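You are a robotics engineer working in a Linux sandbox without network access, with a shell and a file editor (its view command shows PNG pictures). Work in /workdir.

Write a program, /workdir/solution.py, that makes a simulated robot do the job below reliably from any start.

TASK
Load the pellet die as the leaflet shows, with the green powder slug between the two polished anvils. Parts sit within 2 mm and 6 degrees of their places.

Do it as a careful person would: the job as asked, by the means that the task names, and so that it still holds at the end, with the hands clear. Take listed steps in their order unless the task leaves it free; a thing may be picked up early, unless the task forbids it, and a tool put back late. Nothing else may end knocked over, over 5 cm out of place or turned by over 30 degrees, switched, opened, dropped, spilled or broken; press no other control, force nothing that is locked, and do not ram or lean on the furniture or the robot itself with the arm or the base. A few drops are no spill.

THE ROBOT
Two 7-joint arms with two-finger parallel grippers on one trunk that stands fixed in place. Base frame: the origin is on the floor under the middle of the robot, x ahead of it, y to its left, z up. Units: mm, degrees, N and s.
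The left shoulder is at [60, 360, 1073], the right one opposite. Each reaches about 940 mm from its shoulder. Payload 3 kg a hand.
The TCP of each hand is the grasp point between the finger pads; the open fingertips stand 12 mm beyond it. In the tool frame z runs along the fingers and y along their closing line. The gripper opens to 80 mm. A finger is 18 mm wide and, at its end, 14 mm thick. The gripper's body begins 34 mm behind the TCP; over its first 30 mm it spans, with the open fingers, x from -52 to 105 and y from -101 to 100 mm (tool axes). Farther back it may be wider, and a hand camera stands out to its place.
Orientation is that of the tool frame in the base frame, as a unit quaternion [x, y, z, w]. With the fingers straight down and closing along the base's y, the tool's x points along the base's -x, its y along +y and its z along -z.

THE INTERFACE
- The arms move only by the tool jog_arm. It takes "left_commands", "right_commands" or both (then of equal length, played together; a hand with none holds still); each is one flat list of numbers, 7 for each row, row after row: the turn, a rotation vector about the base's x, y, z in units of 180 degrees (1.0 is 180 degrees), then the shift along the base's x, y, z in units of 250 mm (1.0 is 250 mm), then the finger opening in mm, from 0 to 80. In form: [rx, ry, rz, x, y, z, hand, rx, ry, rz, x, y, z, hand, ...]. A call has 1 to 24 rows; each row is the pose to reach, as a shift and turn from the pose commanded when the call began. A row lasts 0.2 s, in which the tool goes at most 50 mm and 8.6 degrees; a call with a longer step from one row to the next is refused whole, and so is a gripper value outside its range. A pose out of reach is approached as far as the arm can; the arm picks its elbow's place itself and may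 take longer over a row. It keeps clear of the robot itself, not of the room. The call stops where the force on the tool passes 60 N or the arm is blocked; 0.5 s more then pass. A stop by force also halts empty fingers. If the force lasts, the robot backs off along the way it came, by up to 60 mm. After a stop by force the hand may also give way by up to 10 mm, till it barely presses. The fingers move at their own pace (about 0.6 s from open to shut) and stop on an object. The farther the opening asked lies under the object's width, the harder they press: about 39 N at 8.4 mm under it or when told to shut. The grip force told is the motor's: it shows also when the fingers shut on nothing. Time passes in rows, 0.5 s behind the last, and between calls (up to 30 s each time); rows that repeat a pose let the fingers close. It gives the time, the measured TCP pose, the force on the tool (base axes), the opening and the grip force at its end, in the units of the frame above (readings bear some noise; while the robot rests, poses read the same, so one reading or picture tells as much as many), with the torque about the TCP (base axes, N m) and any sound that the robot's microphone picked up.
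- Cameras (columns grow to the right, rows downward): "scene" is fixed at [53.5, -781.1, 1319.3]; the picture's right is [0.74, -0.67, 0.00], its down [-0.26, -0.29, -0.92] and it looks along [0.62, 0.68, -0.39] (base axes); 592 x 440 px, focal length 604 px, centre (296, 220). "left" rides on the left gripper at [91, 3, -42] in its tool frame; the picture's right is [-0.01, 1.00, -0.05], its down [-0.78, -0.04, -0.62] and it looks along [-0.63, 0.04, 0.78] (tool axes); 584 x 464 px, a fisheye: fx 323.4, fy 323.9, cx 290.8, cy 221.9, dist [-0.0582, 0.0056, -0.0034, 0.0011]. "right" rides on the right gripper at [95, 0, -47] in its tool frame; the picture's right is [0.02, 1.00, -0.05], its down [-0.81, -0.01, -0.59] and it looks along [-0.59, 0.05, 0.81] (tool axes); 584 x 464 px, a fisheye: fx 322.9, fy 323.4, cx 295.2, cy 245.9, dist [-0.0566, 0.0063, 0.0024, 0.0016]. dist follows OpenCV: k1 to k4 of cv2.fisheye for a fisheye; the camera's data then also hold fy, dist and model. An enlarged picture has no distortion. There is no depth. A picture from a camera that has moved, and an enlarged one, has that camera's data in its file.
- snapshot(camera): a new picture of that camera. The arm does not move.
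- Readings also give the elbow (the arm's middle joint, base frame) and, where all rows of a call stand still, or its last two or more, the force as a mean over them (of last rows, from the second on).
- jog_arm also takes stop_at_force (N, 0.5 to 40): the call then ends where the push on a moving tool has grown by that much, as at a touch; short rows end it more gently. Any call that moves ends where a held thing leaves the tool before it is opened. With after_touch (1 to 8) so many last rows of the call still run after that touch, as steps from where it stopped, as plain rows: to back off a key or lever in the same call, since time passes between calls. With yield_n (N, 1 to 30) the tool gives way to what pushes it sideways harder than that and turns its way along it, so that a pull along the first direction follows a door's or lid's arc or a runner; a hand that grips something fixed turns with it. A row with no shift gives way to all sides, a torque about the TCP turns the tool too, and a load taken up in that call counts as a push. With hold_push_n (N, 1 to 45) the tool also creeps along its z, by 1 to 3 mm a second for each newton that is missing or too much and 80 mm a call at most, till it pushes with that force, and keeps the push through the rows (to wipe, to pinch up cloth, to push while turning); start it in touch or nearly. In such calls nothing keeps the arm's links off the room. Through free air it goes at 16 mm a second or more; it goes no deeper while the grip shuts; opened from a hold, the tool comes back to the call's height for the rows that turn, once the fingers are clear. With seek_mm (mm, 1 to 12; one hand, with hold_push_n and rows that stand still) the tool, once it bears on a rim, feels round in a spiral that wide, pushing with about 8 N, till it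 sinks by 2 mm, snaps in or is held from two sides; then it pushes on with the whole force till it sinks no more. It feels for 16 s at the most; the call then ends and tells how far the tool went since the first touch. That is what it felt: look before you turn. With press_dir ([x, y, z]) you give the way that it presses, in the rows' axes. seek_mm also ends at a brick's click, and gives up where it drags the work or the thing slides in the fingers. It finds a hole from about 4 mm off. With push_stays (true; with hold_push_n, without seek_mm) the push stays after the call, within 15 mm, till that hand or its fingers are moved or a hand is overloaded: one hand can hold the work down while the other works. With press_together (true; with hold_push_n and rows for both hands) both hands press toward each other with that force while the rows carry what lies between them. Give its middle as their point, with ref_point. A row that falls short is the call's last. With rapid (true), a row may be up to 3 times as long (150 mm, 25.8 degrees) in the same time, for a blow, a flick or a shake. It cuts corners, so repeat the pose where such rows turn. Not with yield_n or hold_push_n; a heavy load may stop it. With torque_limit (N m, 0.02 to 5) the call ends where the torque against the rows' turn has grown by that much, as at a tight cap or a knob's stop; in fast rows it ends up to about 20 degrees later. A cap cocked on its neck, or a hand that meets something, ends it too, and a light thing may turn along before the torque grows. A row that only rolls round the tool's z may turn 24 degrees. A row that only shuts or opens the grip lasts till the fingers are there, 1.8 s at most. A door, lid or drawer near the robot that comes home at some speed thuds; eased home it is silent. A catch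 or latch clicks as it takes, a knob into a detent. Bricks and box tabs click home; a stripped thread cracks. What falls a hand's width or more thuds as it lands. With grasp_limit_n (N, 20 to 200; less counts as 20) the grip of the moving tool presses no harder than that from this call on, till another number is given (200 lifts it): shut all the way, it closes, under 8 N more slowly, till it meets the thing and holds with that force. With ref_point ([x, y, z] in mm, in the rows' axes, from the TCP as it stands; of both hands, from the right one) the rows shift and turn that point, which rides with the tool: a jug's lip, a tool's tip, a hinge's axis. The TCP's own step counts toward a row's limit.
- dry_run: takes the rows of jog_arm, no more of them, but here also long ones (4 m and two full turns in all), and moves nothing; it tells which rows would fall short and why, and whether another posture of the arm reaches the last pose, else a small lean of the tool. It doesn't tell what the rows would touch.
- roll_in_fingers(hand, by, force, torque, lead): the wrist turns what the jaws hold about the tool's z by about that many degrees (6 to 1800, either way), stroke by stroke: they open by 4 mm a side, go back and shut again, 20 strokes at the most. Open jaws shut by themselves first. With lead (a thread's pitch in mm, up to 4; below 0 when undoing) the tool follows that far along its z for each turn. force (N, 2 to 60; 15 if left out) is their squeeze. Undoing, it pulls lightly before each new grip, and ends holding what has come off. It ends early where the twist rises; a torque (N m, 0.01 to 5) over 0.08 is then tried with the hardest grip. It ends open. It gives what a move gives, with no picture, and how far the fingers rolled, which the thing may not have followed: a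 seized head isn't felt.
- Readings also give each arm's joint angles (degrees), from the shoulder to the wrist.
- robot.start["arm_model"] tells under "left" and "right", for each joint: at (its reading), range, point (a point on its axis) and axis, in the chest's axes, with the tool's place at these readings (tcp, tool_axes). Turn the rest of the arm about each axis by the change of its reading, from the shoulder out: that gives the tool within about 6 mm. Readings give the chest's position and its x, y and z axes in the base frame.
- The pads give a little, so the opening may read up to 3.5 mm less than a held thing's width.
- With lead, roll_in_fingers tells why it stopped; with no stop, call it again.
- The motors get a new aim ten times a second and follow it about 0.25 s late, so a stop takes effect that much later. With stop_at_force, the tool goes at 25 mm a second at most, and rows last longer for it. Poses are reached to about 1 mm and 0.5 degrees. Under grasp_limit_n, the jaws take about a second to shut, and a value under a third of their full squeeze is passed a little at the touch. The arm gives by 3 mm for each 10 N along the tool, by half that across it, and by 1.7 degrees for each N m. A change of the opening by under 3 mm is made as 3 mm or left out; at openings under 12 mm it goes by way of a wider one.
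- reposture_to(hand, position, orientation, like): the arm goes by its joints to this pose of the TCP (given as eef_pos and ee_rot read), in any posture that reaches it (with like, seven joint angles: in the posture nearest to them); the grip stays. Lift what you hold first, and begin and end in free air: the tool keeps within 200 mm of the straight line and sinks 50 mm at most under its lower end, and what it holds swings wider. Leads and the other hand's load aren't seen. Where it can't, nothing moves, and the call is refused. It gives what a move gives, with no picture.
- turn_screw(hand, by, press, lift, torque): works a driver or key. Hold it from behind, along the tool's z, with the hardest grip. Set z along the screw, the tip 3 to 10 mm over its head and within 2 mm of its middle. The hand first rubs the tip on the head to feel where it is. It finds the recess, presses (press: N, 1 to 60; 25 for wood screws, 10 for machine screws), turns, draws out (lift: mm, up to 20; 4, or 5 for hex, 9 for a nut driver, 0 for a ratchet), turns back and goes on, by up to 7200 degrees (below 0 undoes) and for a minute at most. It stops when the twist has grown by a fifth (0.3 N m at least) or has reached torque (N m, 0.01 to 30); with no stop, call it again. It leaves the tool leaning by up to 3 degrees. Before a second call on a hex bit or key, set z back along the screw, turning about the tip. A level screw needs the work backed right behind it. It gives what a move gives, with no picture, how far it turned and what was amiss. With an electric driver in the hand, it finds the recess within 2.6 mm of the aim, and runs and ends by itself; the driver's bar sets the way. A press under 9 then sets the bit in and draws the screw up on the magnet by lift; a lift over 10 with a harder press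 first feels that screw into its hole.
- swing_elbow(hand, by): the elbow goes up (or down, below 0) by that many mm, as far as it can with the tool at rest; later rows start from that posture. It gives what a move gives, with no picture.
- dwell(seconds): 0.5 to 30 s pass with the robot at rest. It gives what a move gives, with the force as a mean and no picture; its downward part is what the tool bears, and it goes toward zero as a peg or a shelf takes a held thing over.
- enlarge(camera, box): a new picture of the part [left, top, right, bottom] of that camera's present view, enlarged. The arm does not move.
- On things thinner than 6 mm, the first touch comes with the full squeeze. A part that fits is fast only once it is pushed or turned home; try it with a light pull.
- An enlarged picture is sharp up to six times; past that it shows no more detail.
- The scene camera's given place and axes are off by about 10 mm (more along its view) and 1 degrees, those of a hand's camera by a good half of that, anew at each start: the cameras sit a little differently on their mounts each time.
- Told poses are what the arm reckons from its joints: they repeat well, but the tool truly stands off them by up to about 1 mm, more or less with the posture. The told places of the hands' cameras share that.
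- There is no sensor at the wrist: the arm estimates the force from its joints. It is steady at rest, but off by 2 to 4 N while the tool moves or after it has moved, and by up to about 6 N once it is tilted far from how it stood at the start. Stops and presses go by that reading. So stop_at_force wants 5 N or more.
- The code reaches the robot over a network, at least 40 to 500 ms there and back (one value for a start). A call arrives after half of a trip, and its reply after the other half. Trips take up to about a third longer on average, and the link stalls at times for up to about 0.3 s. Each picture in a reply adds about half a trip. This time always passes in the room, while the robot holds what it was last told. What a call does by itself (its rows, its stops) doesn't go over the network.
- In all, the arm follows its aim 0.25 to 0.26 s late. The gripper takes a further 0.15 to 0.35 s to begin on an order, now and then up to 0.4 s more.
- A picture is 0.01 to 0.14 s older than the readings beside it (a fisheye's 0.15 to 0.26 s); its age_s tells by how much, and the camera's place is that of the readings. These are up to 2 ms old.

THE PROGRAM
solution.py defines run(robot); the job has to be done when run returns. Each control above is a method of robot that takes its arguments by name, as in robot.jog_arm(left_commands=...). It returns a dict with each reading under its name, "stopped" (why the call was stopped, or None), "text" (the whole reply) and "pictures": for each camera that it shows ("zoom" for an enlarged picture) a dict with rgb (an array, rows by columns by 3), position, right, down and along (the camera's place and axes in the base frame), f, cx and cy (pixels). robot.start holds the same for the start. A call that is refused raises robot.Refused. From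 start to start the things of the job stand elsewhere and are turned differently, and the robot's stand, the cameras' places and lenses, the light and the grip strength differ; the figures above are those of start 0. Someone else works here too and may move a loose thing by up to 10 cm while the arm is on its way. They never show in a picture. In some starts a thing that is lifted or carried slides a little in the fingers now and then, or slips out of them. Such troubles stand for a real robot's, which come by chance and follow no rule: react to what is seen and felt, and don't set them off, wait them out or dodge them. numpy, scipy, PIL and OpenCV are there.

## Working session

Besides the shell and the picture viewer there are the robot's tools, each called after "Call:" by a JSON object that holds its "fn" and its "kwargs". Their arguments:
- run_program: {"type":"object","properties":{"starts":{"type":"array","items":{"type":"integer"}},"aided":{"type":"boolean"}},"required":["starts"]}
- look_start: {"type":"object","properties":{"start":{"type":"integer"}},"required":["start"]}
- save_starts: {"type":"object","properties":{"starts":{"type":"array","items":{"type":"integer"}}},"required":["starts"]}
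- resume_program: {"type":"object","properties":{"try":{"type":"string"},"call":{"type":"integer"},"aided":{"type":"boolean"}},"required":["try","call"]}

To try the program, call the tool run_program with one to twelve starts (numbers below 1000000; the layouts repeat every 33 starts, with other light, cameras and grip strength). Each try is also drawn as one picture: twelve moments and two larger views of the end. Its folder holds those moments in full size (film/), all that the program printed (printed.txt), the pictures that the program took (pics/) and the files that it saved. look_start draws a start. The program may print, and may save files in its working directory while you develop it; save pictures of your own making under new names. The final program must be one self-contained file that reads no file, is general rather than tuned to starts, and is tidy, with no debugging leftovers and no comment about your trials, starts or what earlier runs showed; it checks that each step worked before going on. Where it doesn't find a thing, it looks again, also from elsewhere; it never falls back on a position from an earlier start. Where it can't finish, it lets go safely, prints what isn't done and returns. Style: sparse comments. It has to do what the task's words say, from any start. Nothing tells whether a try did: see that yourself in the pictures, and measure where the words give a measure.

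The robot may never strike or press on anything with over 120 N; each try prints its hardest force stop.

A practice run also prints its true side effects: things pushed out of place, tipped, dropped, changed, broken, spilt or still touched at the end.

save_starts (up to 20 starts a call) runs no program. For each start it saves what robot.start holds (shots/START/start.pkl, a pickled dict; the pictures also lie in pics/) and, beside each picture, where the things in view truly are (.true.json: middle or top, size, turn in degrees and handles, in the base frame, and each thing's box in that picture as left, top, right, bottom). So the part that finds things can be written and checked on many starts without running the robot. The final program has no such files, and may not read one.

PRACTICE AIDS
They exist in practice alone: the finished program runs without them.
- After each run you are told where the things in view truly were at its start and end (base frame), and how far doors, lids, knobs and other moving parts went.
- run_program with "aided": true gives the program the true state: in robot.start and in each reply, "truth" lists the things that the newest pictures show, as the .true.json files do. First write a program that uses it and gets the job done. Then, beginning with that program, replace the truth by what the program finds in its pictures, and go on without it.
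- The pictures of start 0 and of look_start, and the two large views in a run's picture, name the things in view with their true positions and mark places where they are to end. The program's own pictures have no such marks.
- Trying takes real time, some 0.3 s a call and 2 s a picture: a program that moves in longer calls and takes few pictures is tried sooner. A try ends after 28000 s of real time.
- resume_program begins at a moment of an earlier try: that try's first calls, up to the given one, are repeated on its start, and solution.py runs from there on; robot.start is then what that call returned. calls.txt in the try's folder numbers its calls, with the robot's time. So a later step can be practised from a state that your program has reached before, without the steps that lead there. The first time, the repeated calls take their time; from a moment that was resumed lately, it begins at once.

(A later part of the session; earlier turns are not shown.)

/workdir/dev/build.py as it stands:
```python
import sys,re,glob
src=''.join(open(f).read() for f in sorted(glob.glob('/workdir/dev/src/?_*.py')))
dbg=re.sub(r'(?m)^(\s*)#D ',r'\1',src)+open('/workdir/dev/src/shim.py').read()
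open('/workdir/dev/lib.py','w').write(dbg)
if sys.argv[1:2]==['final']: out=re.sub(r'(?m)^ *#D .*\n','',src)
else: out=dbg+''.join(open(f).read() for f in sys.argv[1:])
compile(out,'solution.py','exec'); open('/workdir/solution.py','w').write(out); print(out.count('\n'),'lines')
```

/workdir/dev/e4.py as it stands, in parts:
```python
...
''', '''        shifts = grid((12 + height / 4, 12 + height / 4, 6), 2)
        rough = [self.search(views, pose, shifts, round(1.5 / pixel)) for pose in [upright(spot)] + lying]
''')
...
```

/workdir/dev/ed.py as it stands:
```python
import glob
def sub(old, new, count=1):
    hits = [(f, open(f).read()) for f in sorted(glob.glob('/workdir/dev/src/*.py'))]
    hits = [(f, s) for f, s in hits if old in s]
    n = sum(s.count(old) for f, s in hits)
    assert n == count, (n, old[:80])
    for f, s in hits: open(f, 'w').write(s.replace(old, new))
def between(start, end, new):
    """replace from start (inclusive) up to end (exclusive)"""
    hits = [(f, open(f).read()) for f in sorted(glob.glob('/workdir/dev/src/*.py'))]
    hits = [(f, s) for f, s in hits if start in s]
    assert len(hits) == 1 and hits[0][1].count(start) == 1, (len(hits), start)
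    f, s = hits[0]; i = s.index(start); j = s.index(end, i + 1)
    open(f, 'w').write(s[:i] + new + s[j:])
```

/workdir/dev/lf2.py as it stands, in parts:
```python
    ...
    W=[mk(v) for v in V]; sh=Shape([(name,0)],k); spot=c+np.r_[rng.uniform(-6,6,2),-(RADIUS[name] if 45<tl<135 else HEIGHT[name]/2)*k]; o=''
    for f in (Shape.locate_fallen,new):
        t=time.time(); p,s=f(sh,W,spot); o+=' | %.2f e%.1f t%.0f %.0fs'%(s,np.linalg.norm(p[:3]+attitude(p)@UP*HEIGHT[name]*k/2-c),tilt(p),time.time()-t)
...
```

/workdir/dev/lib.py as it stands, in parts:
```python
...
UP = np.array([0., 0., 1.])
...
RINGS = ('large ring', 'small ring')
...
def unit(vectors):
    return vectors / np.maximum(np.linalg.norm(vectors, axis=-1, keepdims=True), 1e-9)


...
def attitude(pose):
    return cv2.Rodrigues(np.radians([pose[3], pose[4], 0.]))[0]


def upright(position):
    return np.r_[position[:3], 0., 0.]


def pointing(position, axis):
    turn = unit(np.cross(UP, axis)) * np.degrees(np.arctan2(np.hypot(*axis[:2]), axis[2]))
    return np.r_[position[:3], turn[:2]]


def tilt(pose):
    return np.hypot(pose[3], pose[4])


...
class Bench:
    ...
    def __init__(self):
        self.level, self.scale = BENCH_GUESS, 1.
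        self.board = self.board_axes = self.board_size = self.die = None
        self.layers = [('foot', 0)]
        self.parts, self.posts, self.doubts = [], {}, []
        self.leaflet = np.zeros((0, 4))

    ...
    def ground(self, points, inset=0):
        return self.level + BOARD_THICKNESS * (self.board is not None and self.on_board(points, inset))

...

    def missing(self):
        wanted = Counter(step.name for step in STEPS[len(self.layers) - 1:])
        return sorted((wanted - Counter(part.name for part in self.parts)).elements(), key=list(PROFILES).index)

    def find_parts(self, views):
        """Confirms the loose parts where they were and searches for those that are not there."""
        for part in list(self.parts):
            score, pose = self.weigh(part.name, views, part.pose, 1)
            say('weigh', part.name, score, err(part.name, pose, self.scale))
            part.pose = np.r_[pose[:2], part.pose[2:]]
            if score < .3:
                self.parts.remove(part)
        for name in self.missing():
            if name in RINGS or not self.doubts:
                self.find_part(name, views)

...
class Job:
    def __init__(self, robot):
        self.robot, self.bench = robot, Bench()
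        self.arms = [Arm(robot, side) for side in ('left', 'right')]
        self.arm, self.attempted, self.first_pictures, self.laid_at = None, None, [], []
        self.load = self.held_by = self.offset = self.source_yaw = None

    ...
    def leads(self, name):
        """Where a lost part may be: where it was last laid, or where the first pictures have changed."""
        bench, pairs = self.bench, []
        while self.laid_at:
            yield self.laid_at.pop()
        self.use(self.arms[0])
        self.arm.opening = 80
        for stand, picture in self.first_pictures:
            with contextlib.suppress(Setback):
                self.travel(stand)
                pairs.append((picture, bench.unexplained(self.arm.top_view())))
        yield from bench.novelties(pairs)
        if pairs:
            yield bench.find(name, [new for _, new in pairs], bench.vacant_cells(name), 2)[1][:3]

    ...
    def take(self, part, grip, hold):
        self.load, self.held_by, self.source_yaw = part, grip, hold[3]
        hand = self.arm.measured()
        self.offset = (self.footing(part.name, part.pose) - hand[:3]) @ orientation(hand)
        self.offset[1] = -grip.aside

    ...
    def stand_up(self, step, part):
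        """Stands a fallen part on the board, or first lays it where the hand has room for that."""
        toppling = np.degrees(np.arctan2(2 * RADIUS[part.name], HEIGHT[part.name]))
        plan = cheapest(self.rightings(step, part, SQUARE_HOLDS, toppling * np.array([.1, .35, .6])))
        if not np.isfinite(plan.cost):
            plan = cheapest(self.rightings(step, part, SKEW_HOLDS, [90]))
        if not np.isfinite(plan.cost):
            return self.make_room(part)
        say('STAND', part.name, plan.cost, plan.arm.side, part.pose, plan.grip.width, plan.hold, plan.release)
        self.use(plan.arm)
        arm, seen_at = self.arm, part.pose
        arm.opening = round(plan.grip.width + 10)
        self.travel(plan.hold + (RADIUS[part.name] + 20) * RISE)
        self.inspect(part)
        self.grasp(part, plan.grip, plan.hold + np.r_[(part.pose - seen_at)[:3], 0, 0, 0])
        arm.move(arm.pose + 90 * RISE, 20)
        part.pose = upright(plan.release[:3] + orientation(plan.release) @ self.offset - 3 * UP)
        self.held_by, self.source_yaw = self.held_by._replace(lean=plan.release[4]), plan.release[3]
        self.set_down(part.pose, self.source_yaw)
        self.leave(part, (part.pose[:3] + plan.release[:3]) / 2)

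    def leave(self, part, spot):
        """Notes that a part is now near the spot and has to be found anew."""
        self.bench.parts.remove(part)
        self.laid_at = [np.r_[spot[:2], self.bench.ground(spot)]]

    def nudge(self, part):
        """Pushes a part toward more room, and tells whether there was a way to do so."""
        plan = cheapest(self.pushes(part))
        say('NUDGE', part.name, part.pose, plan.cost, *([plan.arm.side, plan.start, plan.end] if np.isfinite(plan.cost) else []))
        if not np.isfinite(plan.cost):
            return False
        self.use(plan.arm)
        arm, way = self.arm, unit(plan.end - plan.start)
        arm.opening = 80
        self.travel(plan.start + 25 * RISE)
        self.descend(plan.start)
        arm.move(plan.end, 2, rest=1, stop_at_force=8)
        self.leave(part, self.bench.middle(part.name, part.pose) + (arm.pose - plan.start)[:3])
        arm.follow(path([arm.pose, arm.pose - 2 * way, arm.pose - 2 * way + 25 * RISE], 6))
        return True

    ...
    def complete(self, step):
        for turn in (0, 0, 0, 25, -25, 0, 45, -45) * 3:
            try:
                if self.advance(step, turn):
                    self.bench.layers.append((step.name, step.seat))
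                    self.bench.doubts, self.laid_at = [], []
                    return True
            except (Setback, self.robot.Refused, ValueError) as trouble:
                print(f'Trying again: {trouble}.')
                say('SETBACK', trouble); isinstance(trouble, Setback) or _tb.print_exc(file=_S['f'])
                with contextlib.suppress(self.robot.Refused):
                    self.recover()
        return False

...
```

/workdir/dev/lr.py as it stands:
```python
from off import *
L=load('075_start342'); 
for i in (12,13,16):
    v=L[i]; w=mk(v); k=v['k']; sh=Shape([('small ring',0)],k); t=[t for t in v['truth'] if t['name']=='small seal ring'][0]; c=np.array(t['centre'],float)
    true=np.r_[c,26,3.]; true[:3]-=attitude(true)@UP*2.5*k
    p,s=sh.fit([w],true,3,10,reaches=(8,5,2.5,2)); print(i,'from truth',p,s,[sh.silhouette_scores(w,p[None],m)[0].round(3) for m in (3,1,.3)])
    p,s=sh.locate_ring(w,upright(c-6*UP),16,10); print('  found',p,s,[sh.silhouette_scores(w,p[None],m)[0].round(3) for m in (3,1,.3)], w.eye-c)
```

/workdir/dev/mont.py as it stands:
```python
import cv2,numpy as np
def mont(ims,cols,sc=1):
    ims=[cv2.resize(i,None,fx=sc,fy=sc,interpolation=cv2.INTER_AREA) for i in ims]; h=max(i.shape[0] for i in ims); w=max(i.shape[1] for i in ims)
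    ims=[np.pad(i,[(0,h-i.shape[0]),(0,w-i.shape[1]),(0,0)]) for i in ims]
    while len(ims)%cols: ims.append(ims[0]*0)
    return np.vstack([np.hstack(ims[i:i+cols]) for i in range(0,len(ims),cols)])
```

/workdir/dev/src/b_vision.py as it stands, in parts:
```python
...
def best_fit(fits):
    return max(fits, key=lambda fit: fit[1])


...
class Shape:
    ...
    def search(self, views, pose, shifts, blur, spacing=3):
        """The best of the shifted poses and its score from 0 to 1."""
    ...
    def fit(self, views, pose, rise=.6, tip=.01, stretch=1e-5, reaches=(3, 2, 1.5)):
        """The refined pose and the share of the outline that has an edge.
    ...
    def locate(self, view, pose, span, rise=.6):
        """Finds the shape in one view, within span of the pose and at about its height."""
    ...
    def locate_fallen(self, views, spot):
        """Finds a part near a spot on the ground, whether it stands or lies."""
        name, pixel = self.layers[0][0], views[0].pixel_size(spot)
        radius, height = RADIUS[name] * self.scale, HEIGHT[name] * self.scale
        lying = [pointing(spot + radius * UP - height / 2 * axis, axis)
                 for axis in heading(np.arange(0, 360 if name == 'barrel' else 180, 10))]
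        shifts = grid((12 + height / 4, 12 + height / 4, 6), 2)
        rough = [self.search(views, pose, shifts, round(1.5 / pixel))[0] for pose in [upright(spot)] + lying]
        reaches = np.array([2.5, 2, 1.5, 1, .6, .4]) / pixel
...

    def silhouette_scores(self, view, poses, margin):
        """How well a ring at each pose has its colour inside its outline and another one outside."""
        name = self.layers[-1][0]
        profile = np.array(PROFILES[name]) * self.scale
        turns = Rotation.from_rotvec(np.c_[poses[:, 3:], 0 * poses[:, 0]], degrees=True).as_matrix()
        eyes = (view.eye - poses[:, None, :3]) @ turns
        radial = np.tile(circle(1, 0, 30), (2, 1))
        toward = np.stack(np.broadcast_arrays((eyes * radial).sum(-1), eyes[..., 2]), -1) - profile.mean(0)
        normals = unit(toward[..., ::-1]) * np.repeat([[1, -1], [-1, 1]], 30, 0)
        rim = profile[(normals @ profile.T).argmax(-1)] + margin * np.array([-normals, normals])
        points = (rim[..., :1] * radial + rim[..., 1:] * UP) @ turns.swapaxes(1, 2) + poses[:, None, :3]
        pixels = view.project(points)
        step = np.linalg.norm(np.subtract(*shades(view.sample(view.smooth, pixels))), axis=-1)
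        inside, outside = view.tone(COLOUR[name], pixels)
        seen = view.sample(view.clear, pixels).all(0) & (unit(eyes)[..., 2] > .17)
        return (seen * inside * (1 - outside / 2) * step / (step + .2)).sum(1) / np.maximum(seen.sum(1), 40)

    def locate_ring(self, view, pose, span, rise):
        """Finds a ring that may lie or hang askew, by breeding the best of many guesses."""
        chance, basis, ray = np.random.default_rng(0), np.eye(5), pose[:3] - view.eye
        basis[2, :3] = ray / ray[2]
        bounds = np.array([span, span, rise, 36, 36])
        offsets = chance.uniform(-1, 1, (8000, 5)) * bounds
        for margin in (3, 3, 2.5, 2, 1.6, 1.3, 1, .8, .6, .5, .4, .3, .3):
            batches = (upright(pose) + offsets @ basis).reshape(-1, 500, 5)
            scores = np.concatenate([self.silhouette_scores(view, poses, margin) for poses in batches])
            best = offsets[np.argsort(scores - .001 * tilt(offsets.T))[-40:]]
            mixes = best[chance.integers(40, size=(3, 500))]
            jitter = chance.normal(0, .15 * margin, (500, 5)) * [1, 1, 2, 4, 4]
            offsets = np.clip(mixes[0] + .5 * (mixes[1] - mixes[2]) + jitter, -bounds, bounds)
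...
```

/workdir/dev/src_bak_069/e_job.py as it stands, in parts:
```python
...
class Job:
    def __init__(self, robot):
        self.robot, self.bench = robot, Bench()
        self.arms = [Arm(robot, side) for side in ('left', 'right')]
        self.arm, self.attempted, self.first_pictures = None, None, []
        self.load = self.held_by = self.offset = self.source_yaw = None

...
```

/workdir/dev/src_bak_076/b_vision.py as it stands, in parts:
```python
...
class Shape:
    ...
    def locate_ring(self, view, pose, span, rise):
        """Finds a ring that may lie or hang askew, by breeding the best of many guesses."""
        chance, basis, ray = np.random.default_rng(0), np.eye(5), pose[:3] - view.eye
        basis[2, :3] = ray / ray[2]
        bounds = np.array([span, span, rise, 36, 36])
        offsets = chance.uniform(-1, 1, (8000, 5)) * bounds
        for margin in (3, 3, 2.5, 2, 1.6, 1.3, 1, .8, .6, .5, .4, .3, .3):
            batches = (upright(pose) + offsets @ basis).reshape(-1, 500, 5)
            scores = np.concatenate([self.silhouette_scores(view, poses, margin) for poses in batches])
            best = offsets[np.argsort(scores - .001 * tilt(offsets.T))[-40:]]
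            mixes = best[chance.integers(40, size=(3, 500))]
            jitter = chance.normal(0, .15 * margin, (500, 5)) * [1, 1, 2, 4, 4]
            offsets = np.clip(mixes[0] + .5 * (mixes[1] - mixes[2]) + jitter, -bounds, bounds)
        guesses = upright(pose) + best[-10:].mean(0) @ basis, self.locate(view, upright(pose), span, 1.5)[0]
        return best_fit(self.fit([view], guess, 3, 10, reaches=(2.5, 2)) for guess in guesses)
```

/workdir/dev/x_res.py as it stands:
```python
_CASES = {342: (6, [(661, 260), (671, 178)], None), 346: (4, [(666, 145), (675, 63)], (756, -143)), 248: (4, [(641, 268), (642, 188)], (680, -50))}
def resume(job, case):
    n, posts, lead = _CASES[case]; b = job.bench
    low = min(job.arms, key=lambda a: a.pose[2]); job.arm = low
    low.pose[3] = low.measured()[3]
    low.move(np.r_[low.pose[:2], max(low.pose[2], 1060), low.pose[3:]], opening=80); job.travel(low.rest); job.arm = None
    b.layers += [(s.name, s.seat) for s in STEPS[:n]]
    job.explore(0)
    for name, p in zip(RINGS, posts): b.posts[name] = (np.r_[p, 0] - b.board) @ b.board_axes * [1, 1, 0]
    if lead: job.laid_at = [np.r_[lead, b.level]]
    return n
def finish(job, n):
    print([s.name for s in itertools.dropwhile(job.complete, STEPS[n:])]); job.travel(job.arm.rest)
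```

```bash
cd /workdir/dev && cp -r src src_bak_076 && cat off.py | head -40 && python3 - <<'E'
from ed import *
between("        rough = [self.search(views, pose, shifts, round(1.5 / pixel)) for pose", "    def silhouette_scores",
'''        rough = [self.search(views, pose, shifts, round(1.5 / pixel))[0] for pose in [upright(spot)] + lying]
        reaches = np.array([2.5, 2, 1.5, 1, .6, .4]) / pixel
        return best_fit(self.fit(views, pose, 5, 15, reaches=reaches) for pose in rough)

''')
sub('''        guesses = upright(pose) + best[-10:].mean(0) @ basis, self.locate(view, upright(pose), span, 1.5)[0]
        return best_fit(self.fit([view], guess, 3, 10, reaches=(2.5, 2)) for guess in guesses)
''','''        bred = upright(pose) + best[-10:].mean(0) @ basis
        axis, sight = attitude(bred) @ UP, unit(ray)
        mirrored = self.fit([view], pointing(bred, 2 * (axis @ sight) * sight - axis), 3, 10, reaches=(8, 5))[0]
        guesses = bred, mirrored, self.locate(view, upright(pose), span, 1.5)[0]
        return best_fit(self.fit([view], guess, 3, 10, reaches=(2.5, 2)) for guess in guesses if tilt(guess) < 52)
''')
E
python3 build.py && time python3 lr.py
```

```text
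import sys,pickle,time; sys.path.insert(0,'/workdir/dev')
from lib import *
import lib
from mont import mont
def load(run): return pickle.load(open(f'/workdir/runs/{run}/views.pkl','rb'))
def mk(v):
    w=View(cv2.imdecode(v['jpg'],1),v['eye'],v['axes'],v['focal'],v['centre']); w.clear=cv2.imdecode(v['clear'],0); lib._S['truth']=v['truth']; return w
def draw(w,pts,label=''):
    im=w.rgb[...,::-1].copy()
    for m,col in zip(pts,[(0,255,255),(0,255,0),(255,0,255)]*9):
        for q in m:
            if abs(q).max()<5000: cv2.circle(im,tuple(np.round(q*16).astype(int)),14,col,-1,cv2.LINE_AA,4)
    im=cv2.resize(im,(584,584),interpolation=cv2.INTER_AREA); cv2.putText(im,label,(4,30),0,1.1,(0,255,255),2); return im
def outl(w,shape,pose): return w.project(shape.outline(w,pose,2)[0]@attitude(pose).T+pose[:3])
def save(ims,cols,sc): cv2.imwrite('/workdir/dev/m1.png',mont(ims,cols,sc))
1825 lines
12 from truth [716.5 -10.4 855.2  25.8   3.2] 0.980225988700565 [np.float64(0.873), np.float64(0.856), np.float64(0.827)]
  found [716.5 -10.4 855.2  25.8   3.2] 0.980225988700565 [np.float64(0.873), np.float64(0.856), np.float64(0.828)] [ 10.5  -2.8 181.3]
13 from truth [716.7 -10.3 855.5  25.6   3.1] 0.9119718309859155 [np.float64(0.0), np.float64(0.0), np.float64(0.0)]
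  found [718.4 -16.7 851.6  24.7   3.2] 0.6423611111111112 [np.float64(0.0), np.float64(0.0), np.float64(0.0)] [-7.3 92.5 57.3]
16 from truth [716.4 -10.2 855.3  25.8   3.2] 0.9887005649717514 [np.float64(0.871), np.float64(0.854), np.float64(0.822)]
  found [716.4 -10.2 855.2  25.8   3.2] 0.9887005649717514 [np.float64(0.871), np.float64(0.854), np.float64(0.822)] [ 10.9  -4.1 180.6]
real	0m1.886s
user	0m1.903s
sys	0m0.097s
```

```bash
cd /workdir/dev && python3 - <<'E'
from ed import *
between("        mirrored = self.fit([view], pointing(bred", "\n\n",
'''        mirrored = pointing(bred, 2 * (axis @ sight) * sight - axis)
        guesses = [bred, self.locate(view, upright(pose), span, 1.5)[0]]
        if tilt(mirrored) < 36:
            guesses.append(self.fit([view], mirrored, 3, 10, reaches=(8, 5))[0])
        return best_fit(self.fit([view], guess, 3, 10, reaches=(2.5, 2)) for guess in guesses)''')
sub("self.parts, self.posts, self.doubts = [], {}, []","self.parts, self.posts, self.doubts, self.laid_at = [], {}, [], []")
sub("if name in RINGS or not self.doubts:","if name in RINGS or not (self.doubts or self.laid_at):")
sub("self.arm, self.attempted, self.first_pictures, self.laid_at = None, None, [], []","self.arm, self.attempted, self.first_pictures = None, None, []")
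sub('''        while self.laid_at:
            yield self.laid_at.pop()
''','''        yield from bench.laid_at
''')
between("    def leave(self, part, spot):","    def nudge(","")
sub("self.leave(","self.bench.leave(",2)
sub('''    def missing(self):
''','''    def leave(self, part, spot):
        """Notes that a part is now near the spot and has to be found anew."""
        self.laid_at = [np.r_[spot[:2], self.ground(spot)]]
        self.parts.remove(part)

    def missing(self):
''')
sub("self.bench.doubts, self.laid_at = [], []","self.bench.doubts = []")
sub("        self.load, self.held_by, self.source_yaw = part, grip, hold[3]\n","        self.load, self.held_by, self.source_yaw, self.bench.laid_at = part, grip, hold[3], []\n")
E
tail -12 src/b_vision.py; grep -n "laid_at" src/*.py x_*.py; python3 build.py && python3 lr.py && sed -i 's/for f in (Shape.locate_fallen,new)/for f in (Shape.locate_fallen,)/' lf2.py && (python3 lf2.py 0 > l0.txt & python3 lf2.py 1 > l1.txt; wait; cat l0.txt l1.txt | awk '{printf "%s ;  ", $0; if (NR%2==0) print ""}')
```

```text
            mixes = best[chance.integers(40, size=(3, 500))]
            jitter = chance.normal(0, .15 * margin, (500, 5)) * [1, 1, 2, 4, 4]
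            offsets = np.clip(mixes[0] + .5 * (mixes[1] - mixes[2]) + jitter, -bounds, bounds)
        bred = upright(pose) + best[-10:].mean(0) @ basis
        axis, sight = attitude(bred) @ UP, unit(ray)
        mirrored = pointing(bred, 2 * (axis @ sight) * sight - axis)
        guesses = [bred, self.locate(view, upright(pose), span, 1.5)[0]]
        if tilt(mirrored) < 36:
            guesses.append(self.fit([view], mirrored, 3, 10, reaches=(8, 5))[0])
        return best_fit(self.fit([view], guess, 3, 10, reaches=(2.5, 2)) for guess in guesses)


src/d_bench.py:51:        self.parts, self.posts, self.doubts, self.laid_at = [], {}, [], []
src/d_bench.py:259:        self.laid_at = [np.r_[spot[:2], self.ground(spot)]]
src/d_bench.py:275:            if name in RINGS or not (self.doubts or self.laid_at):
src/e_job.py:183:        yield from bench.laid_at
src/e_job.py:413:        self.load, self.held_by, self.source_yaw, self.bench.laid_at = part, grip, hold[3], []
x_res.py:10:    if lead: job.laid_at = [np.r_[lead, b.level]]
1826 lines
12 from truth [716.5 -10.4 855.2  25.8   3.2] 0.980225988700565 [np.float64(0.873), np.float64(0.856), np.float64(0.827)]
  found [716.5 -10.4 855.2  25.8   3.2] 0.980225988700565 [np.float64(0.873), np.float64(0.856), np.float64(0.828)] [ 10.5  -2.8 181.3]
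13 from truth [716.7 -10.3 855.5  25.6   3.1] 0.9119718309859155 [np.float64(0.0), np.float64(0.0), np.float64(0.0)]
  found [718.4 -16.7 851.6  24.7   3.2] 0.6423611111111112 [np.float64(0.0), np.float64(0.0), np.float64(0.0)] [-7.3 92.5 57.3]
16 from truth [716.4 -10.2 855.3  25.8   3.2] 0.9887005649717514 [np.float64(0.871), np.float64(0.854), np.float64(0.822)]
  found [716.4 -10.2 855.2  25.8   3.2] 0.9887005649717514 [np.float64(0.871), np.float64(0.854), np.float64(0.822)] [ 10.9  -4.1 180.6]
054 36 slug 180  | 0.97 e1.2 t0 2s ;  055 85 plunger 90  | 0.81 e0.9 t90 2s ;  
055 79 slug 0  | 0.89 e0.8 t3 2s ;  055 128 plunger 90  | 0.84 e1.2 t90 2s ;  
056 184 plunger 90  | 0.65 e3.0 t92 3s ;  060 50 anvil 0  | 0.85 e1.1 t2 2s ;  
069 59 anvil 90  | 0.76 e1.2 t90 2s ;  069 183 anvil 180  | 0.94 e0.4 t1 2s ;  
071 91 plunger 90  | 0.77 e0.8 t90 2s ;  071 73 anvil 90  | 0.88 e0.7 t91 2s ;  
071 99 anvil 180  | 0.96 e1.0 t1 2s ;  074 34 anvil 90  | 0.83 e1.3 t90 2s ;  
074 70 anvil 90  | 0.84 e1.7 t90 1s ;  074 122 anvil 90  | 0.83 e1.4 t90 2s ;  
074 178 anvil 90  | 0.80 e1.0 t90 2s ;  074 210 anvil 90  | 0.86 e2.2 t89 1s ;  
074 246 anvil 90  | 0.80 e1.8 t89 2s ;  074 292 anvil 90  | 0.83 e1.5 t90 2s ;  
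074 338 anvil 90  | 0.76 e1.7 t90 2s ;  076 16 anvil 90  | 0.84 e0.5 t90 2s ;  
076 41 anvil 90  | 0.87 e0.3 t90 2s ;  076 166 anvil 90  | 0.93 e1.2 t89 2s ;  
055 80 plunger 89  | 0.93 e0.9 t90 2s ;  055 64 slug 0  | 0.98 e0.9 t0 2s ;  
055 105 anvil 0  | 0.63 e1.2 t1 2s ;  056 124 plunger 90  | 0.93 e1.4 t90 3s ;  
056 208 plunger 0  | 0.97 e1.6 t0 3s ;  068 57 anvil 0  | 0.97 e0.8 t0 2s ;  
069 166 anvil 90  | 0.86 e0.6 t90 2s ;  071 78 plunger 90  | 0.84 e1.1 t90 2s ;  
071 104 plunger 180  | 0.88 e0.8 t0 2s ;  071 86 anvil 90  | 0.88 e1.3 t91 2s ;  
074 16 anvil 90  | 0.84 e1.5 t89 2s ;  074 52 anvil 90  | 0.72 e1.7 t89 2s ;  
074 104 anvil 90  | 0.82 e2.1 t90 2s ;  074 140 anvil 90  | 0.76 e1.8 t90 2s ;  
074 196 anvil 90  | 0.81 e1.7 t90 2s ;  074 228 anvil 90  | 0.83 e1.5 t90 2s ;  
074 274 anvil 90  | 0.85 e2.1 t90 2s ;  074 320 anvil 90  | 0.81 e1.7 t90 2s ;  
074 366 anvil 90  | 0.85 e1.2 t90 2s ;  076 31 anvil 90  | 0.78 e1.1 t90 2s ;  
076 56 anvil 90  | 0.75 e0.8 t90 2s ;  076 176 anvil 0  | 0.97 e0.7 t0 2s ;  
```

```bash
cd /workdir && sed -i 's/job.laid_at/b.laid_at/' dev/x_res.py && python3 dev/build.py && cat dev/sum.py && sed -n 1,50p dev/src/shim.py
```

```text
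1826 lines
import sys,glob,re,numpy as np
for d in sorted(glob.glob('/workdir/runs/*_start*')):
    n=int(d.split('/')[-1][:3])
    if not int(sys.argv[1])<=n<=int(sys.argv[2] if len(sys.argv)>2 else 999): continue
    try: L=open(d+'/out.txt').read().splitlines()
    except OSError: L=[]
    pr=open(d+'/printed.txt').read().strip().splitlines()
    print('==',d.split('/')[-1],L[-1] if L else '', '|', pr[-1][:70] if pr else '')
    o=''
    for l in L:
        w=l.split()
        if len(w)<3: continue
        if w[2]=='PLAN':
            m=re.search(r'PLAN (.*?) ([\d.inf]+) (l|r).* lean (\S+) .* (\S+)$',l); o+=' %s/%s%s/%.0f%s'%(m[1][:2],m[3],m[4],float(m[2]),'' if m[5]=='None' else '>')
        elif w[2]=='touch': o+='.' if float(w[-1])<15 else ':'
        elif w[2]=='in': o+='^'
        elif w[2]=='TIP': o+=' T'
        elif w[2]=='unwind': o+=' U'
        elif w[2].isupper() and w[2] not in('STOP',): o+=' [%s %s %s]'%(w[1],w[2][:5],' '.join(w[3:])[:45])
        elif w[2]=='STOP' and 'held thing' not in l: o+=' [%s STOP %s]'%(w[1],l.split('): ')[-1][:30])
        elif w[2]=='route':
            g=float(l.split('gap ')[1].split()[0])
            if g<2: o+=' [%s gap %.1f]'%(w[1],g)
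        elif w[2] in('inspect','load','die','seated','foot'):
            m=re.search(r'ERR\[(.*?)\]',l); sh=re.search(r'share (\S+)',l); e=np.array(m[1].split(),float) if m else np.zeros(3)
            if (abs(e).max()>1.9 or (sh and float(sh[1])<.55)) and not (w[2]=='load' and 'ring' in l and (float(sh[1])<.35 or 'False' in l) and e[2]>4): o+=' {%s %s %s %s}'%(w[1],w[2],sh[1][:4] if sh else '',m[1] if m else '')
        elif w[0]=='Traceback': o+=' CRASH '+L[-2]
    print('  ',o[:700])


import pickle as _pk, time as _tm, traceback as _tb
np.set_printoptions(precision=1, suppress=True, linewidth=200)
_S = dict(f=None, job=None, truth=[], views=[], n=0, seen={})
_NM = {'foot': 'die foot', 'barrel': 'die barrel', 'anvil': 'polished anvil', 'slug': 'green powder slug', 'plunger': 'long plunger', 'large ring': 'large seal ring', 'small ring': 'small seal ring'}
def _fmt(x):
    if isinstance(x, (float, np.floating)): return '%.3f' % x if abs(x) < 2 else '%.2f' % x if abs(x) < 100 else '%.1f' % x
    if isinstance(x, (list, tuple)): return '[' + ' '.join(map(_fmt, x)) + ']'
    if isinstance(x, np.ndarray): return '[' + ' '.join('%.1f' % v for v in x.ravel()) + ']'
    return str(x)[:70]
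def say(*x):
    j = _S['job']; t = max(a.readings['time_s'] for a in j.arms) if j else 0
    print('%.0f #%d' % (t, len(_S['views']) - 1), *map(_fmt, x), file=_S['f'], flush=True)
def record(arm, view):
    _S['truth'] = arm.readings.get('truth', [])
    for t in _S['truth']: _S['seen'][t['name']] = t
    view.rec = dict(jpg=cv2.imencode('.png', view.rgb)[1], clear=cv2.imencode('.png', view.clear)[1], eye=view.eye, axes=view.axes, focal=view.focal, centre=view.centre, truth=_S['truth'], pose=arm.measured(), side=arm.side, marks=[], n=len(_S['job'].bench.layers), k=_S['job'].bench.scale, fits=[])
    _S['views'].append(view.rec)
def mark(view, shape, pose):
    if hasattr(view, 'rec'):
        p = shape.outline(view, pose, 2)[0]; view.rec['marks'].append(view.project(p @ attitude(pose).T + pose[:3])); view.rec['fits'].append((shape.layers, shape.first, pose))
def err(name, pose, k):
    T = [t for t in _S['truth'] if t['name'] == _NM[name]] or [t for v in _S['views'][-3:] for t in v['truth'] if t['name'] == _NM[name]]
    if not T: return ''
    c = pose[:3] + attitude(pose) @ UP * HEIGHT[name] * k / 2
    def cen(t): return np.array(t['centre']) + (8.6 * k * heading(t['yaw'] - 90) if name == 'foot' else 0)
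    t = min(T, key=lambda t: np.linalg.norm(cen(t) - c)); return 'ERR' + _fmt(c - cen(t)) + (' tilt %d' % t['tilt'] if t['tilt'] else '') + (' yaw %d' % t['yaw'] if name in RINGS else '')
def _t(n): t = _S['seen'].get(n); return t and [t['centre'], t['yaw'], t['size'][:2], t['tilt']]
def board_truth(): return _t('die parts board')
def leaflet_truth(): return _t('die leaflet')
def k_truth(): t = _S['seen'].get('die foot'); return t and t['size'][0] / 80
class _Tape:
    def __init__(self, robot):
        self._r, self._f, self.start, self.Refused = robot, open('tape.pkl', 'wb'), robot.start, robot.Refused; _pk.dump(dict(robot.start), self._f)
    def __getattr__(self, name):
        def call(**kw):
            try: reply = getattr(self._r, name)(**kw)
            except self.Refused as e: _pk.dump((name, kw, str(e)), self._f); raise
            _pk.dump((name, kw, dict(reply)), self._f); self._f.flush(); return reply
        return call
def _rss(): import resource; return resource.getrusage(resource.RUSAGE_SELF).ru_maxrss // 1024
def debug_run(robot):
    _S['f'] = open('out.txt', 'w'); robot = _Tape(robot)
    try:
        _S['job'] = Job(robot); (globals().get('experiment') or Job.run)(_S['job'])
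    except Exception:
        _tb.print_exc(file=_S['f']); _S['f'].flush(); print(_tb.format_exc()[-400:])
    finally:
        say('cpu', _tm.process_time(), 'MB', _rss()); _pk.dump(_S['views'], open('views.pkl', 'wb'))
```

Call:
{"fn": "run_program", "kwargs": {"starts": [393,367,369,372,364,375,379,381], "aided": true}}

```text
start 393: the program ran to its end; ended at 381 s after 256 calls; force stops 0; side effects: none; picture: runs/077_start393/film.png
truly, at the start (base frame, mm): die foot middle [651.0, -136.0, 872.0], turned 76.0 degrees; large seal ring middle [722.0, 224.0, 876.0], turned 2.0 degrees; polished anvil middle [701.0, 88.0, 874.0], turned -37.0 degrees; die barrel middle [801.0, 213.0, 891.0], turned 23.0 degrees; green powder slug middle [706.0, -1.0, 872.0], turned 32.0 degrees; polished anvil middle [797.0, 69.0, 874.0], turned 143.0 degrees; long plunger middle [784.0, 6.0, 892.0], turned -92.0 degrees; small seal ring middle [718.0, 139.0, 876.0], turned -172.0 degrees; die leaflet middle [704.0, -429.0, 988.0], turned -93.0 degrees; die parts board middle [758.0, 105.0, 866.0], turned -93.0 degrees
truly, at the end (base frame, mm): die foot middle [652.0, -138.0, 872.0], turned 76.0 degrees; large seal ring middle [661.0, -141.0, 880.0], turned -15.0 degrees; die barrel middle [661.0, -140.0, 909.0], turned 20.0 degrees; long plunger middle [661.0, -141.0, 958.0], turned -91.0 degrees; small seal ring middle [661.0, -141.0, 937.0], turned -163.0 degrees; die leaflet middle [704.0, -429.0, 988.0], turned -93.0 degrees
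truly, parts that move: balance tare button slides from 0 (shut) to 3 (open) mm: -0 at the start, -0 to -0 on the way, -0 at the end; balance power switch turns from -7 (shut) to 7 (open) degrees: -7 at the start, -7 to -7 on the way, -7 at the end; hot plate stirrer heat dial turns from 0 (shut) to 240 (open) degrees: 227.1 at the start, 227.1 to 227.1 on the way, 227.1 at the end; hot plate stirrer power switch turns from -7 (shut) to 7 (open) degrees: -7 at the start, -7 to -7 on the way, -7 at the end; hot plate stirrer speed dial turns from 0 (shut) to 240 (open) degrees: 176.3 at the start, 176.3 to 176.3 on the way, 176.3 at the end; balance pan slides from -1 (shut) to 6 (open) mm: 0 at the start, 0 to 0 on the way, 0 at the end; main bench first top drawer slides from 0 (shut) to 370 (open) mm: 0 at the start, 0 to 0 on the way, 0 at the end
Trying again: the large ring is not where it was seen.
The die is loaded.

start 367: the program ran to its end; ended at 394 s after 254 calls; force stops 1, the hardest at 60 N; side effects: none; picture: runs/077_start367/film.png
truly, at the start (base frame, mm): die foot middle [653.0, -202.0, 867.0], turned -56.0 degrees; large seal ring middle [693.0, 114.0, 873.0], turned -179.0 degrees; polished anvil middle [666.0, -34.0, 870.0], turned 47.0 degrees; die barrel middle [761.0, 116.0, 885.0], turned -152.0 degrees; green powder slug middle [783.0, -21.0, 868.0], turned 165.0 degrees; polished anvil middle [683.0, -77.0, 870.0], turned -13.0 degrees; long plunger middle [749.0, -85.0, 886.0], turned 162.0 degrees; small seal ring middle [690.0, 34.0, 873.0], turned -2.0 degrees; die leaflet middle [625.0, -514.0, 985.0], turned -97.0 degrees; die parts board middle [730.0, 3.0, 863.0], turned -92.0 degrees; chalk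 suspension tube middle [839.0, -384.0, 906.0], turned -97.0 degrees; hot plate stirrer speed dial middle [867.0, -285.0, 908.0], turned to 156.2 degrees (shut 0.0, open 240.0); chalk suspension tube middle [830.0, -462.0, 906.0], turned -97.0 degrees; hot plate stirrer power switch middle [874.0, -235.0, 901.0], turned to -7.0 degrees (shut -7.0, open 7.0); glass rod middle [826.0, -199.0, 856.0], turned -97.0 degrees; hot plate stirrer heat dial middle [879.0, -184.0, 908.0], turned to 190.1 degrees (shut 0.0, open 240.0)
truly, at the end (base frame, mm): die foot middle [654.0, -202.0, 867.0], turned -56.0 degrees; large seal ring middle [646.0, -207.0, 874.0], turned -178.0 degrees; polished anvil middle [647.0, -207.0, 911.0], turned 44.0 degrees; die barrel middle [647.0, -207.0, 899.0], turned 135.0 degrees; green powder slug middle [647.0, -208.0, 898.0], turned 98.0 degrees; long plunger middle [647.0, -207.0, 942.0], turned 165.0 degrees; small seal ring middle [647.0, -207.0, 924.0], turned -14.0 degrees; die leaflet middle [625.0, -514.0, 985.0], turned -97.0 degrees
truly, parts that move: hot plate stirrer speed dial turns from 0 (shut) to 240 (open) degrees: 156.2 at the start, 156.2 to 156.2 on the way, 156.2 at the end; hot plate stirrer power switch turns from -7 (shut) to 7 (open) degrees: -7 at the start, -7 to -7 on the way, -7 at the end; hot plate stirrer heat dial turns from 0 (shut) to 240 (open) degrees: 190.1 at the start, 190.1 to 190.1 on the way, 190.1 at the end; balance tare button slides from 0 (shut) to 3 (open) mm: -0 at the start, -0 to -0 on the way, -0 at the end; balance power switch turns from -7 (shut) to 7 (open) degrees: -7 at the start, -7 to -7 on the way, -7 at the end; balance pan slides from -1 (shut) to 6 (open) mm: -0 at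 the start, -0 to -0 on the way, -0 at the end; main bench first top drawer slides from 0 (shut) to 370 (open) mm: 0 at the start, 0 to 0 on the way, 0 at the end
The die is loaded.

start 369: the program ran to its end; ended at 401 s after 271 calls; force stops 1, the hardest at 60 N; side effects: none; picture: runs/077_start369/film.png
truly, at the start (base frame, mm): die foot middle [759.0, -92.0, 876.0], turned 175.0 degrees; large seal ring middle [722.0, 232.0, 879.0], turned 155.0 degrees; polished anvil middle [709.0, 66.0, 877.0], turned 81.0 degrees; die barrel middle [801.0, 196.0, 895.0], turned 91.0 degrees; green powder slug middle [684.0, 27.0, 875.0], turned 64.0 degrees; polished anvil middle [777.0, 97.0, 877.0], turned 56.0 degrees; long plunger middle [784.0, 32.0, 896.0], turned -155.0 degrees; small seal ring middle [715.0, 155.0, 879.0], turned -28.0 degrees; die leaflet middle [756.0, -387.0, 992.0], turned -98.0 degrees; die parts board middle [754.0, 124.0, 870.0], turned -96.0 degrees; chalk suspension tube middle [921.0, -330.0, 911.0], turned -96.0 degrees; chalk suspension tube middle [929.0, -254.0, 911.0], turned -96.0 degrees; settled oxide tube middle [914.0, -406.0, 911.0], turned -96.0 degrees; yellow tube rack middle [920.0, -349.0, 883.0], turned -96.0 degrees
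truly, at the end (base frame, mm): die foot middle [759.0, -92.0, 876.0], turned 175.0 degrees; large seal ring middle [759.0, -82.0, 883.0], turned -93.0 degrees; die barrel middle [760.0, -82.0, 912.0], turned 88.0 degrees; long plunger middle [760.0, -82.0, 962.0], turned -155.0 degrees; small seal ring middle [760.0, -82.0, 941.0], turned -79.0 degrees
truly, parts that move: hot plate stirrer heat dial turns from 0 (shut) to 240 (open) degrees: 134.8 at the start, 134.8 to 134.8 on the way, 134.8 at the end; balance tare button slides from 0 (shut) to 3 (open) mm: -0 at the start, -0 to -0 on the way, -0 at the end; hot plate stirrer power switch turns from -7 (shut) to 7 (open) degrees: -7 at the start, -7 to -7 on the way, -7 at the end; hot plate stirrer speed dial turns from 0 (shut) to 240 (open) degrees: 122.9 at the start, 122.9 to 122.9 on the way, 122.9 at the end; balance power switch turns from -7 (shut) to 7 (open) degrees: -7 at the start, -7 to -7 on the way, -7 at the end; main bench first top drawer slides from 0 (shut) to 370 (open) mm: 0 at the start, 0 to 0 on the way, 0 at the end; main bench first upper drawer slides from 0 (shut) to 370 (open) mm: 34.6 at the start, 34.6 to 34.6 on the way, 34.6 at the end
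The die is loaded.

start 372: the program ran to its end; ended at 451 s after 326 calls; force stops 0; side effects: none; picture: runs/077_start372/film.png
truly, at the start (base frame, mm): die foot middle [621.0, -174.0, 868.0], turned 130.0 degrees; large seal ring middle [652.0, 180.0, 873.0], turned 174.0 degrees; polished anvil middle [618.0, 32.0, 870.0], turned -126.0 degrees; die barrel middle [717.0, 155.0, 887.0], turned -137.0 degrees; green powder slug middle [705.0, 49.0, 868.0], turned 14.0 degrees; polished anvil middle [637.0, -25.0, 870.0], turned 162.0 degrees; long plunger middle [717.0, -24.0, 888.0], turned 69.0 degrees; small seal ring middle [642.0, 103.0, 873.0], turned -4.0 degrees; die leaflet middle [669.0, -470.0, 984.0], turned -95.0 degrees; die parts board middle [682.0, 70.0, 863.0], turned -97.0 degrees; chalk suspension tube middle [850.0, -326.0, 904.0], turned -96.0 degrees; chalk suspension tube middle [841.0, -401.0, 904.0], turned -96.0 degrees; hot plate stirrer speed dial middle [879.0, -224.0, 907.0], turned to 178.1 degrees (shut 0.0, open 240.0); settled oxide tube middle [833.0, -476.0, 904.0], turned -96.0 degrees; yellow tube rack middle [839.0, -420.0, 875.0], turned -96.0 degrees; hot plate stirrer power switch middle [886.0, -174.0, 899.0], turned to -7.0 degrees (shut -7.0, open 7.0)
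truly, at the end (base frame, mm): die foot middle [621.0, -174.0, 868.0], turned 130.0 degrees; large seal ring middle [629.0, -168.0, 875.0], turned 51.0 degrees; die barrel middle [628.0, -168.0, 902.0], turned -139.0 degrees; long plunger middle [628.0, -168.0, 949.0], turned 72.0 degrees; small seal ring middle [628.0, -168.0, 929.0], turned -8.0 degrees; die leaflet middle [669.0, -470.0, 984.0], turned -95.0 degrees
truly, parts that move: hot plate stirrer speed dial turns from 0 (shut) to 240 (open) degrees: 178.1 at the start, 178.1 to 178.1 on the way, 178.1 at the end; hot plate stirrer power switch turns from -7 (shut) to 7 (open) degrees: -7 at the start, -7 to -7 on the way, -7 at the end; balance tare button slides from 0 (shut) to 3 (open) mm: -0 at the start, -0 to -0 on the way, -0 at the end; balance power switch turns from -7 (shut) to 7 (open) degrees: -7 at the start, -7 to -7 on the way, -7 at the end; hot plate stirrer heat dial turns from 0 (shut) to 240 (open) degrees: 82.9 at the start, 82.9 to 82.9 on the way, 82.9 at the end; main bench first top drawer slides from 0 (shut) to 370 (open) mm: 0 at the start, 0 to 0 on the way, 0 at the end; balance pan slides from -1 (shut) to 6 (open) mm: 0 at the start, 0 to 0 on the way, 0 at the end
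The die is loaded.

start 364: the program ran to its end; ended at 391 s after 274 calls; force stops 0; side effects: none; picture: runs/077_start364/film.png
truly, at the start (base frame, mm): die foot middle [682.0, -169.0, 872.0], turned -14.0 degrees; large seal ring middle [687.0, 146.0, 877.0], turned -169.0 degrees; polished anvil middle [772.0, 0.0, 875.0], turned 179.0 degrees; die barrel middle [761.0, 170.0, 892.0], turned -177.0 degrees; green powder slug middle [681.0, -18.0, 873.0], turned 153.0 degrees; polished anvil middle [712.0, -74.0, 875.0], turned 157.0 degrees; long plunger middle [763.0, -76.0, 893.0], turned -144.0 degrees; small seal ring middle [692.0, 72.0, 877.0], turned 3.0 degrees; die leaflet middle [688.0, -485.0, 988.0], turned -94.0 degrees; die parts board middle [734.0, 47.0, 867.0], turned -87.0 degrees; balance power switch middle [888.0, 158.0, 906.0], turned to -7.0 degrees (shut -7.0, open 7.0); balance tare button middle [891.0, 16.0, 907.0], slid to -0.0 (shut 0.0, open 3.0)
truly, at the end (base frame, mm): die foot middle [682.0, -169.0, 872.0], turned -14.0 degrees; large seal ring middle [679.0, -179.0, 879.0], turned -169.0 degrees; polished anvil middle [679.0, -178.0, 921.0], turned 122.0 degrees; die barrel middle [680.0, -179.0, 908.0], turned -179.0 degrees; green powder slug middle [680.0, -179.0, 907.0], turned 149.0 degrees; long plunger middle [680.0, -178.0, 957.0], turned -148.0 degrees; small seal ring middle [680.0, -178.0, 936.0], turned -3.0 degrees; die leaflet middle [688.0, -485.0, 988.0], turned -94.0 degrees
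truly, parts that move: balance power switch turns from -7 (shut) to 7 (open) degrees: -7 at the start, -7 to -7 on the way, -7 at the end; balance tare button slides from 0 (shut) to 3 (open) mm: -0 at the start, -0 to -0 on the way, -0 at the end; hot plate stirrer heat dial turns from 0 (shut) to 240 (open) degrees: 82.8 at the start, 82.8 to 82.8 on the way, 82.8 at the end; hot plate stirrer power switch turns from -7 (shut) to 7 (open) degrees: -7 at the start, -7 to -7 on the way, -7 at the end; balance pan slides from -1 (shut) to 6 (open) mm: 0 at the start, 0 to 0 on the way, 0 at the end; hot plate stirrer speed dial turns from 0 (shut) to 240 (open) degrees: 22 at the start, 22 to 22 on the way, 22 at the end; main bench first top drawer slides from 0 (shut) to 370 (open) mm: 28.3 at the start, 28.3 to 28.3 on the way, 28.3 at the end
The die is loaded.

start 375: the program ran to its end; ended at 510 s after 327 calls; force stops 0; side effects: none; picture: runs/077_start375/film.png
truly, at the start (base frame, mm): die foot middle [739.0, -78.0, 864.0], turned -25.0 degrees; large seal ring middle [661.0, 260.0, 869.0], turned 172.0 degrees; polished anvil middle [729.0, 126.0, 866.0], turned 92.0 degrees; die barrel middle [744.0, 262.0, 882.0], turned -13.0 degrees; green powder slug middle [672.0, 119.0, 865.0], turned -49.0 degrees; polished anvil middle [677.0, 9.0, 866.0], turned -115.0 degrees; long plunger middle [776.0, 27.0, 883.0], turned 151.0 degrees; small seal ring middle [671.0, 179.0, 869.0], turned -171.0 degrees; die leaflet middle [756.0, -360.0, 982.0], turned -88.0 degrees; die parts board middle [712.0, 152.0, 860.0], turned -83.0 degrees; balance power switch middle [898.0, 290.0, 900.0], turned to -7.0 degrees (shut -7.0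, open 7.0)
truly, at the end (base frame, mm): die foot middle [739.0, -78.0, 864.0], turned -25.0 degrees; large seal ring middle [735.0, -86.0, 871.0], turned 90.0 degrees; die barrel middle [735.0, -86.0, 897.0], turned -38.0 degrees; long plunger middle [735.0, -86.0, 941.0], turned 142.0 degrees; small seal ring middle [735.0, -86.0, 922.0], turned 172.0 degrees
truly, parts that move: balance power switch turns from -7 (shut) to 7 (open) degrees: -7 at the start, -7 to -7 on the way, -7 at the end; balance tare button slides from 0 (shut) to 3 (open) mm: -0 at the start, -0 to -0 on the way, -0 at the end; hot plate stirrer heat dial turns from 0 (shut) to 240 (open) degrees: 180.1 at the start, 180.1 to 180.1 on the way, 180.1 at the end; hot plate stirrer power switch turns from -7 (shut) to 7 (open) degrees: -7 at the start, -7 to -7 on the way, -7 at the end; hot plate stirrer speed dial turns from 0 (shut) to 240 (open) degrees: 70.2 at the start, 70.2 to 70.2 on the way, 70.2 at the end; balance pan slides from -1 (shut) to 6 (open) mm: 0 at the start, 0 to 0 on the way, 0 at the end; main bench first top drawer slides from 0 (shut) to 370 (open) mm: 0 at the start, 0 to 0 on the way, 0 at the end
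Trying again: the hand did not get to its place.
The die is loaded.

start 379: the program ran to its end; ended at 412 s after 282 calls; force stops 0; side effects: none; picture: runs/077_start379/film.png
truly, at the start (base frame, mm): die foot middle [746.0, -194.0, 867.0], turned -102.0 degrees; large seal ring middle [666.0, 145.0, 871.0], turned -7.0 degrees; polished anvil middle [657.0, -22.0, 869.0], turned 97.0 degrees; die barrel middle [732.0, 147.0, 886.0], turned 146.0 degrees; green powder slug middle [758.0, -11.0, 867.0], turned -164.0 degrees; polished anvil middle [703.0, -71.0, 869.0], turned -46.0 degrees; long plunger middle [754.0, -83.0, 887.0], turned 145.0 degrees; small seal ring middle [675.0, 64.0, 871.0], turned 173.0 degrees; die parts board middle [718.0, 38.0, 862.0], turned -84.0 degrees; die leaflet middle [718.0, -475.0, 984.0], turned -93.0 degrees; balance power switch middle [939.0, 145.0, 902.0], turned to -7.0 degrees (shut -7.0, open 7.0); balance tare button middle [931.0, 2.0, 903.0], slid to -0.0 (shut 0.0, open 3.0)
truly, at the end (base frame, mm): die foot middle [745.0, -194.0, 867.0], turned -102.0 degrees; large seal ring middle [736.0, -193.0, 874.0], turned -34.0 degrees; polished anvil middle [736.0, -192.0, 886.0], turned 98.0 degrees; die barrel middle [736.0, -192.0, 902.0], turned 63.0 degrees; green powder slug middle [736.0, -193.0, 901.0], turned 113.0 degrees; polished anvil middle [736.0, -193.0, 915.0], turned -57.0 degrees; long plunger middle [736.0, -192.0, 949.0], turned 145.0 degrees; small seal ring middle [736.0, -192.0, 929.0], turned 154.0 degrees; die leaflet middle [718.0, -475.0, 984.0], turned -93.0 degrees
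truly, parts that move: balance power switch turns from -7 (shut) to 7 (open) degrees: -7 at the start, -7 to -7 on the way, -7 at the end; balance tare button slides from 0 (shut) to 3 (open) mm: -0 at the start, -0 to -0 on the way, -0 at the end; hot plate stirrer heat dial turns from 0 (shut) to 240 (open) degrees: 216.2 at the start, 216.2 to 216.2 on the way, 216.2 at the end; hot plate stirrer power switch turns from -7 (shut) to 7 (open) degrees: -7 at the start, -7 to -7 on the way, -7 at the end; hot plate stirrer speed dial turns from 0 (shut) to 240 (open) degrees: 25.1 at the start, 25.1 to 25.1 on the way, 25.1 at the end; balance pan slides from -1 (shut) to 6 (open) mm: 0 at the start, 0 to 0 on the way, 0 at the end; main bench first top drawer slides from 0 (shut) to 370 (open) mm: 0 at the start, 0 to 0 on the way, 0 at the end
The die is loaded.

start 381: the program ran to its end; ended at 390 s after 254 calls; force stops 0; side effects: none; picture: runs/077_start381/film.png
truly, at the start (base frame, mm): die foot middle [690.0, -279.0, 860.0], turned 95.0 degrees; large seal ring middle [742.0, 76.0, 865.0], turned 5.0 degrees; polished anvil middle [695.0, -79.0, 863.0], turned 147.0 degrees; die barrel middle [832.0, 60.0, 877.0], turned -151.0 degrees; green powder slug middle [794.0, -93.0, 861.0], turned -172.0 degrees; polished anvil middle [701.0, -154.0, 863.0], turned 153.0 degrees; long plunger middle [758.0, -142.0, 878.0], turned -23.0 degrees; small seal ring middle [724.0, 1.0, 865.0], turned 167.0 degrees; die leaflet middle [723.0, -572.0, 978.0], turned -99.0 degrees; die parts board middle [756.0, -37.0, 856.0], turned -103.0 degrees; chalk suspension tube middle [908.0, -444.0, 892.0], turned -95.0 degrees; chalk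 suspension tube middle [902.0, -512.0, 892.0], turned -95.0 degrees; settled oxide tube middle [896.0, -580.0, 892.0], turned -95.0 degrees
truly, at the end (base frame, mm): die foot middle [693.0, -276.0, 860.0], turned 96.0 degrees; large seal ring middle [701.0, -275.0, 866.0], turned 37.0 degrees; polished anvil middle [701.0, -275.0, 877.0], turned 151.0 degrees; die barrel middle [701.0, -275.0, 891.0], turned -171.0 degrees; green powder slug middle [701.0, -275.0, 890.0], turned 168.0 degrees; polished anvil middle [702.0, -275.0, 903.0], turned 151.0 degrees; long plunger middle [701.0, -275.0, 933.0], turned -25.0 degrees; small seal ring middle [701.0, -275.0, 915.0], turned 166.0 degrees
truly, parts that move: balance tare button slides from 0 (shut) to 3 (open) mm: -0 at the start, -0 to -0 on the way, -0 at the end; hot plate stirrer heat dial turns from 0 (shut) to 240 (open) degrees: 234.7 at the start, 234.7 to 234.7 on the way, 234.7 at the end; balance power switch turns from -7 (shut) to 7 (open) degrees: -7 at the start, -7 to -7 on the way, -7 at the end; hot plate stirrer power switch turns from -7 (shut) to 7 (open) degrees: -7 at the start, -7 to -7 on the way, -7 at the end; balance pan slides from -1 (shut) to 6 (open) mm: -0 at the start, -0 to -0 on the way, -0 at the end; hot plate stirrer speed dial turns from 0 (shut) to 240 (open) degrees: 214.6 at the start, 214.6 to 214.6 on the way, 214.6 at the end; main bench first top drawer slides from 0 (shut) to 370 (open) mm: 0 at the start, 0 to 0 on the way, 0 at the end
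The die is loaded.
```

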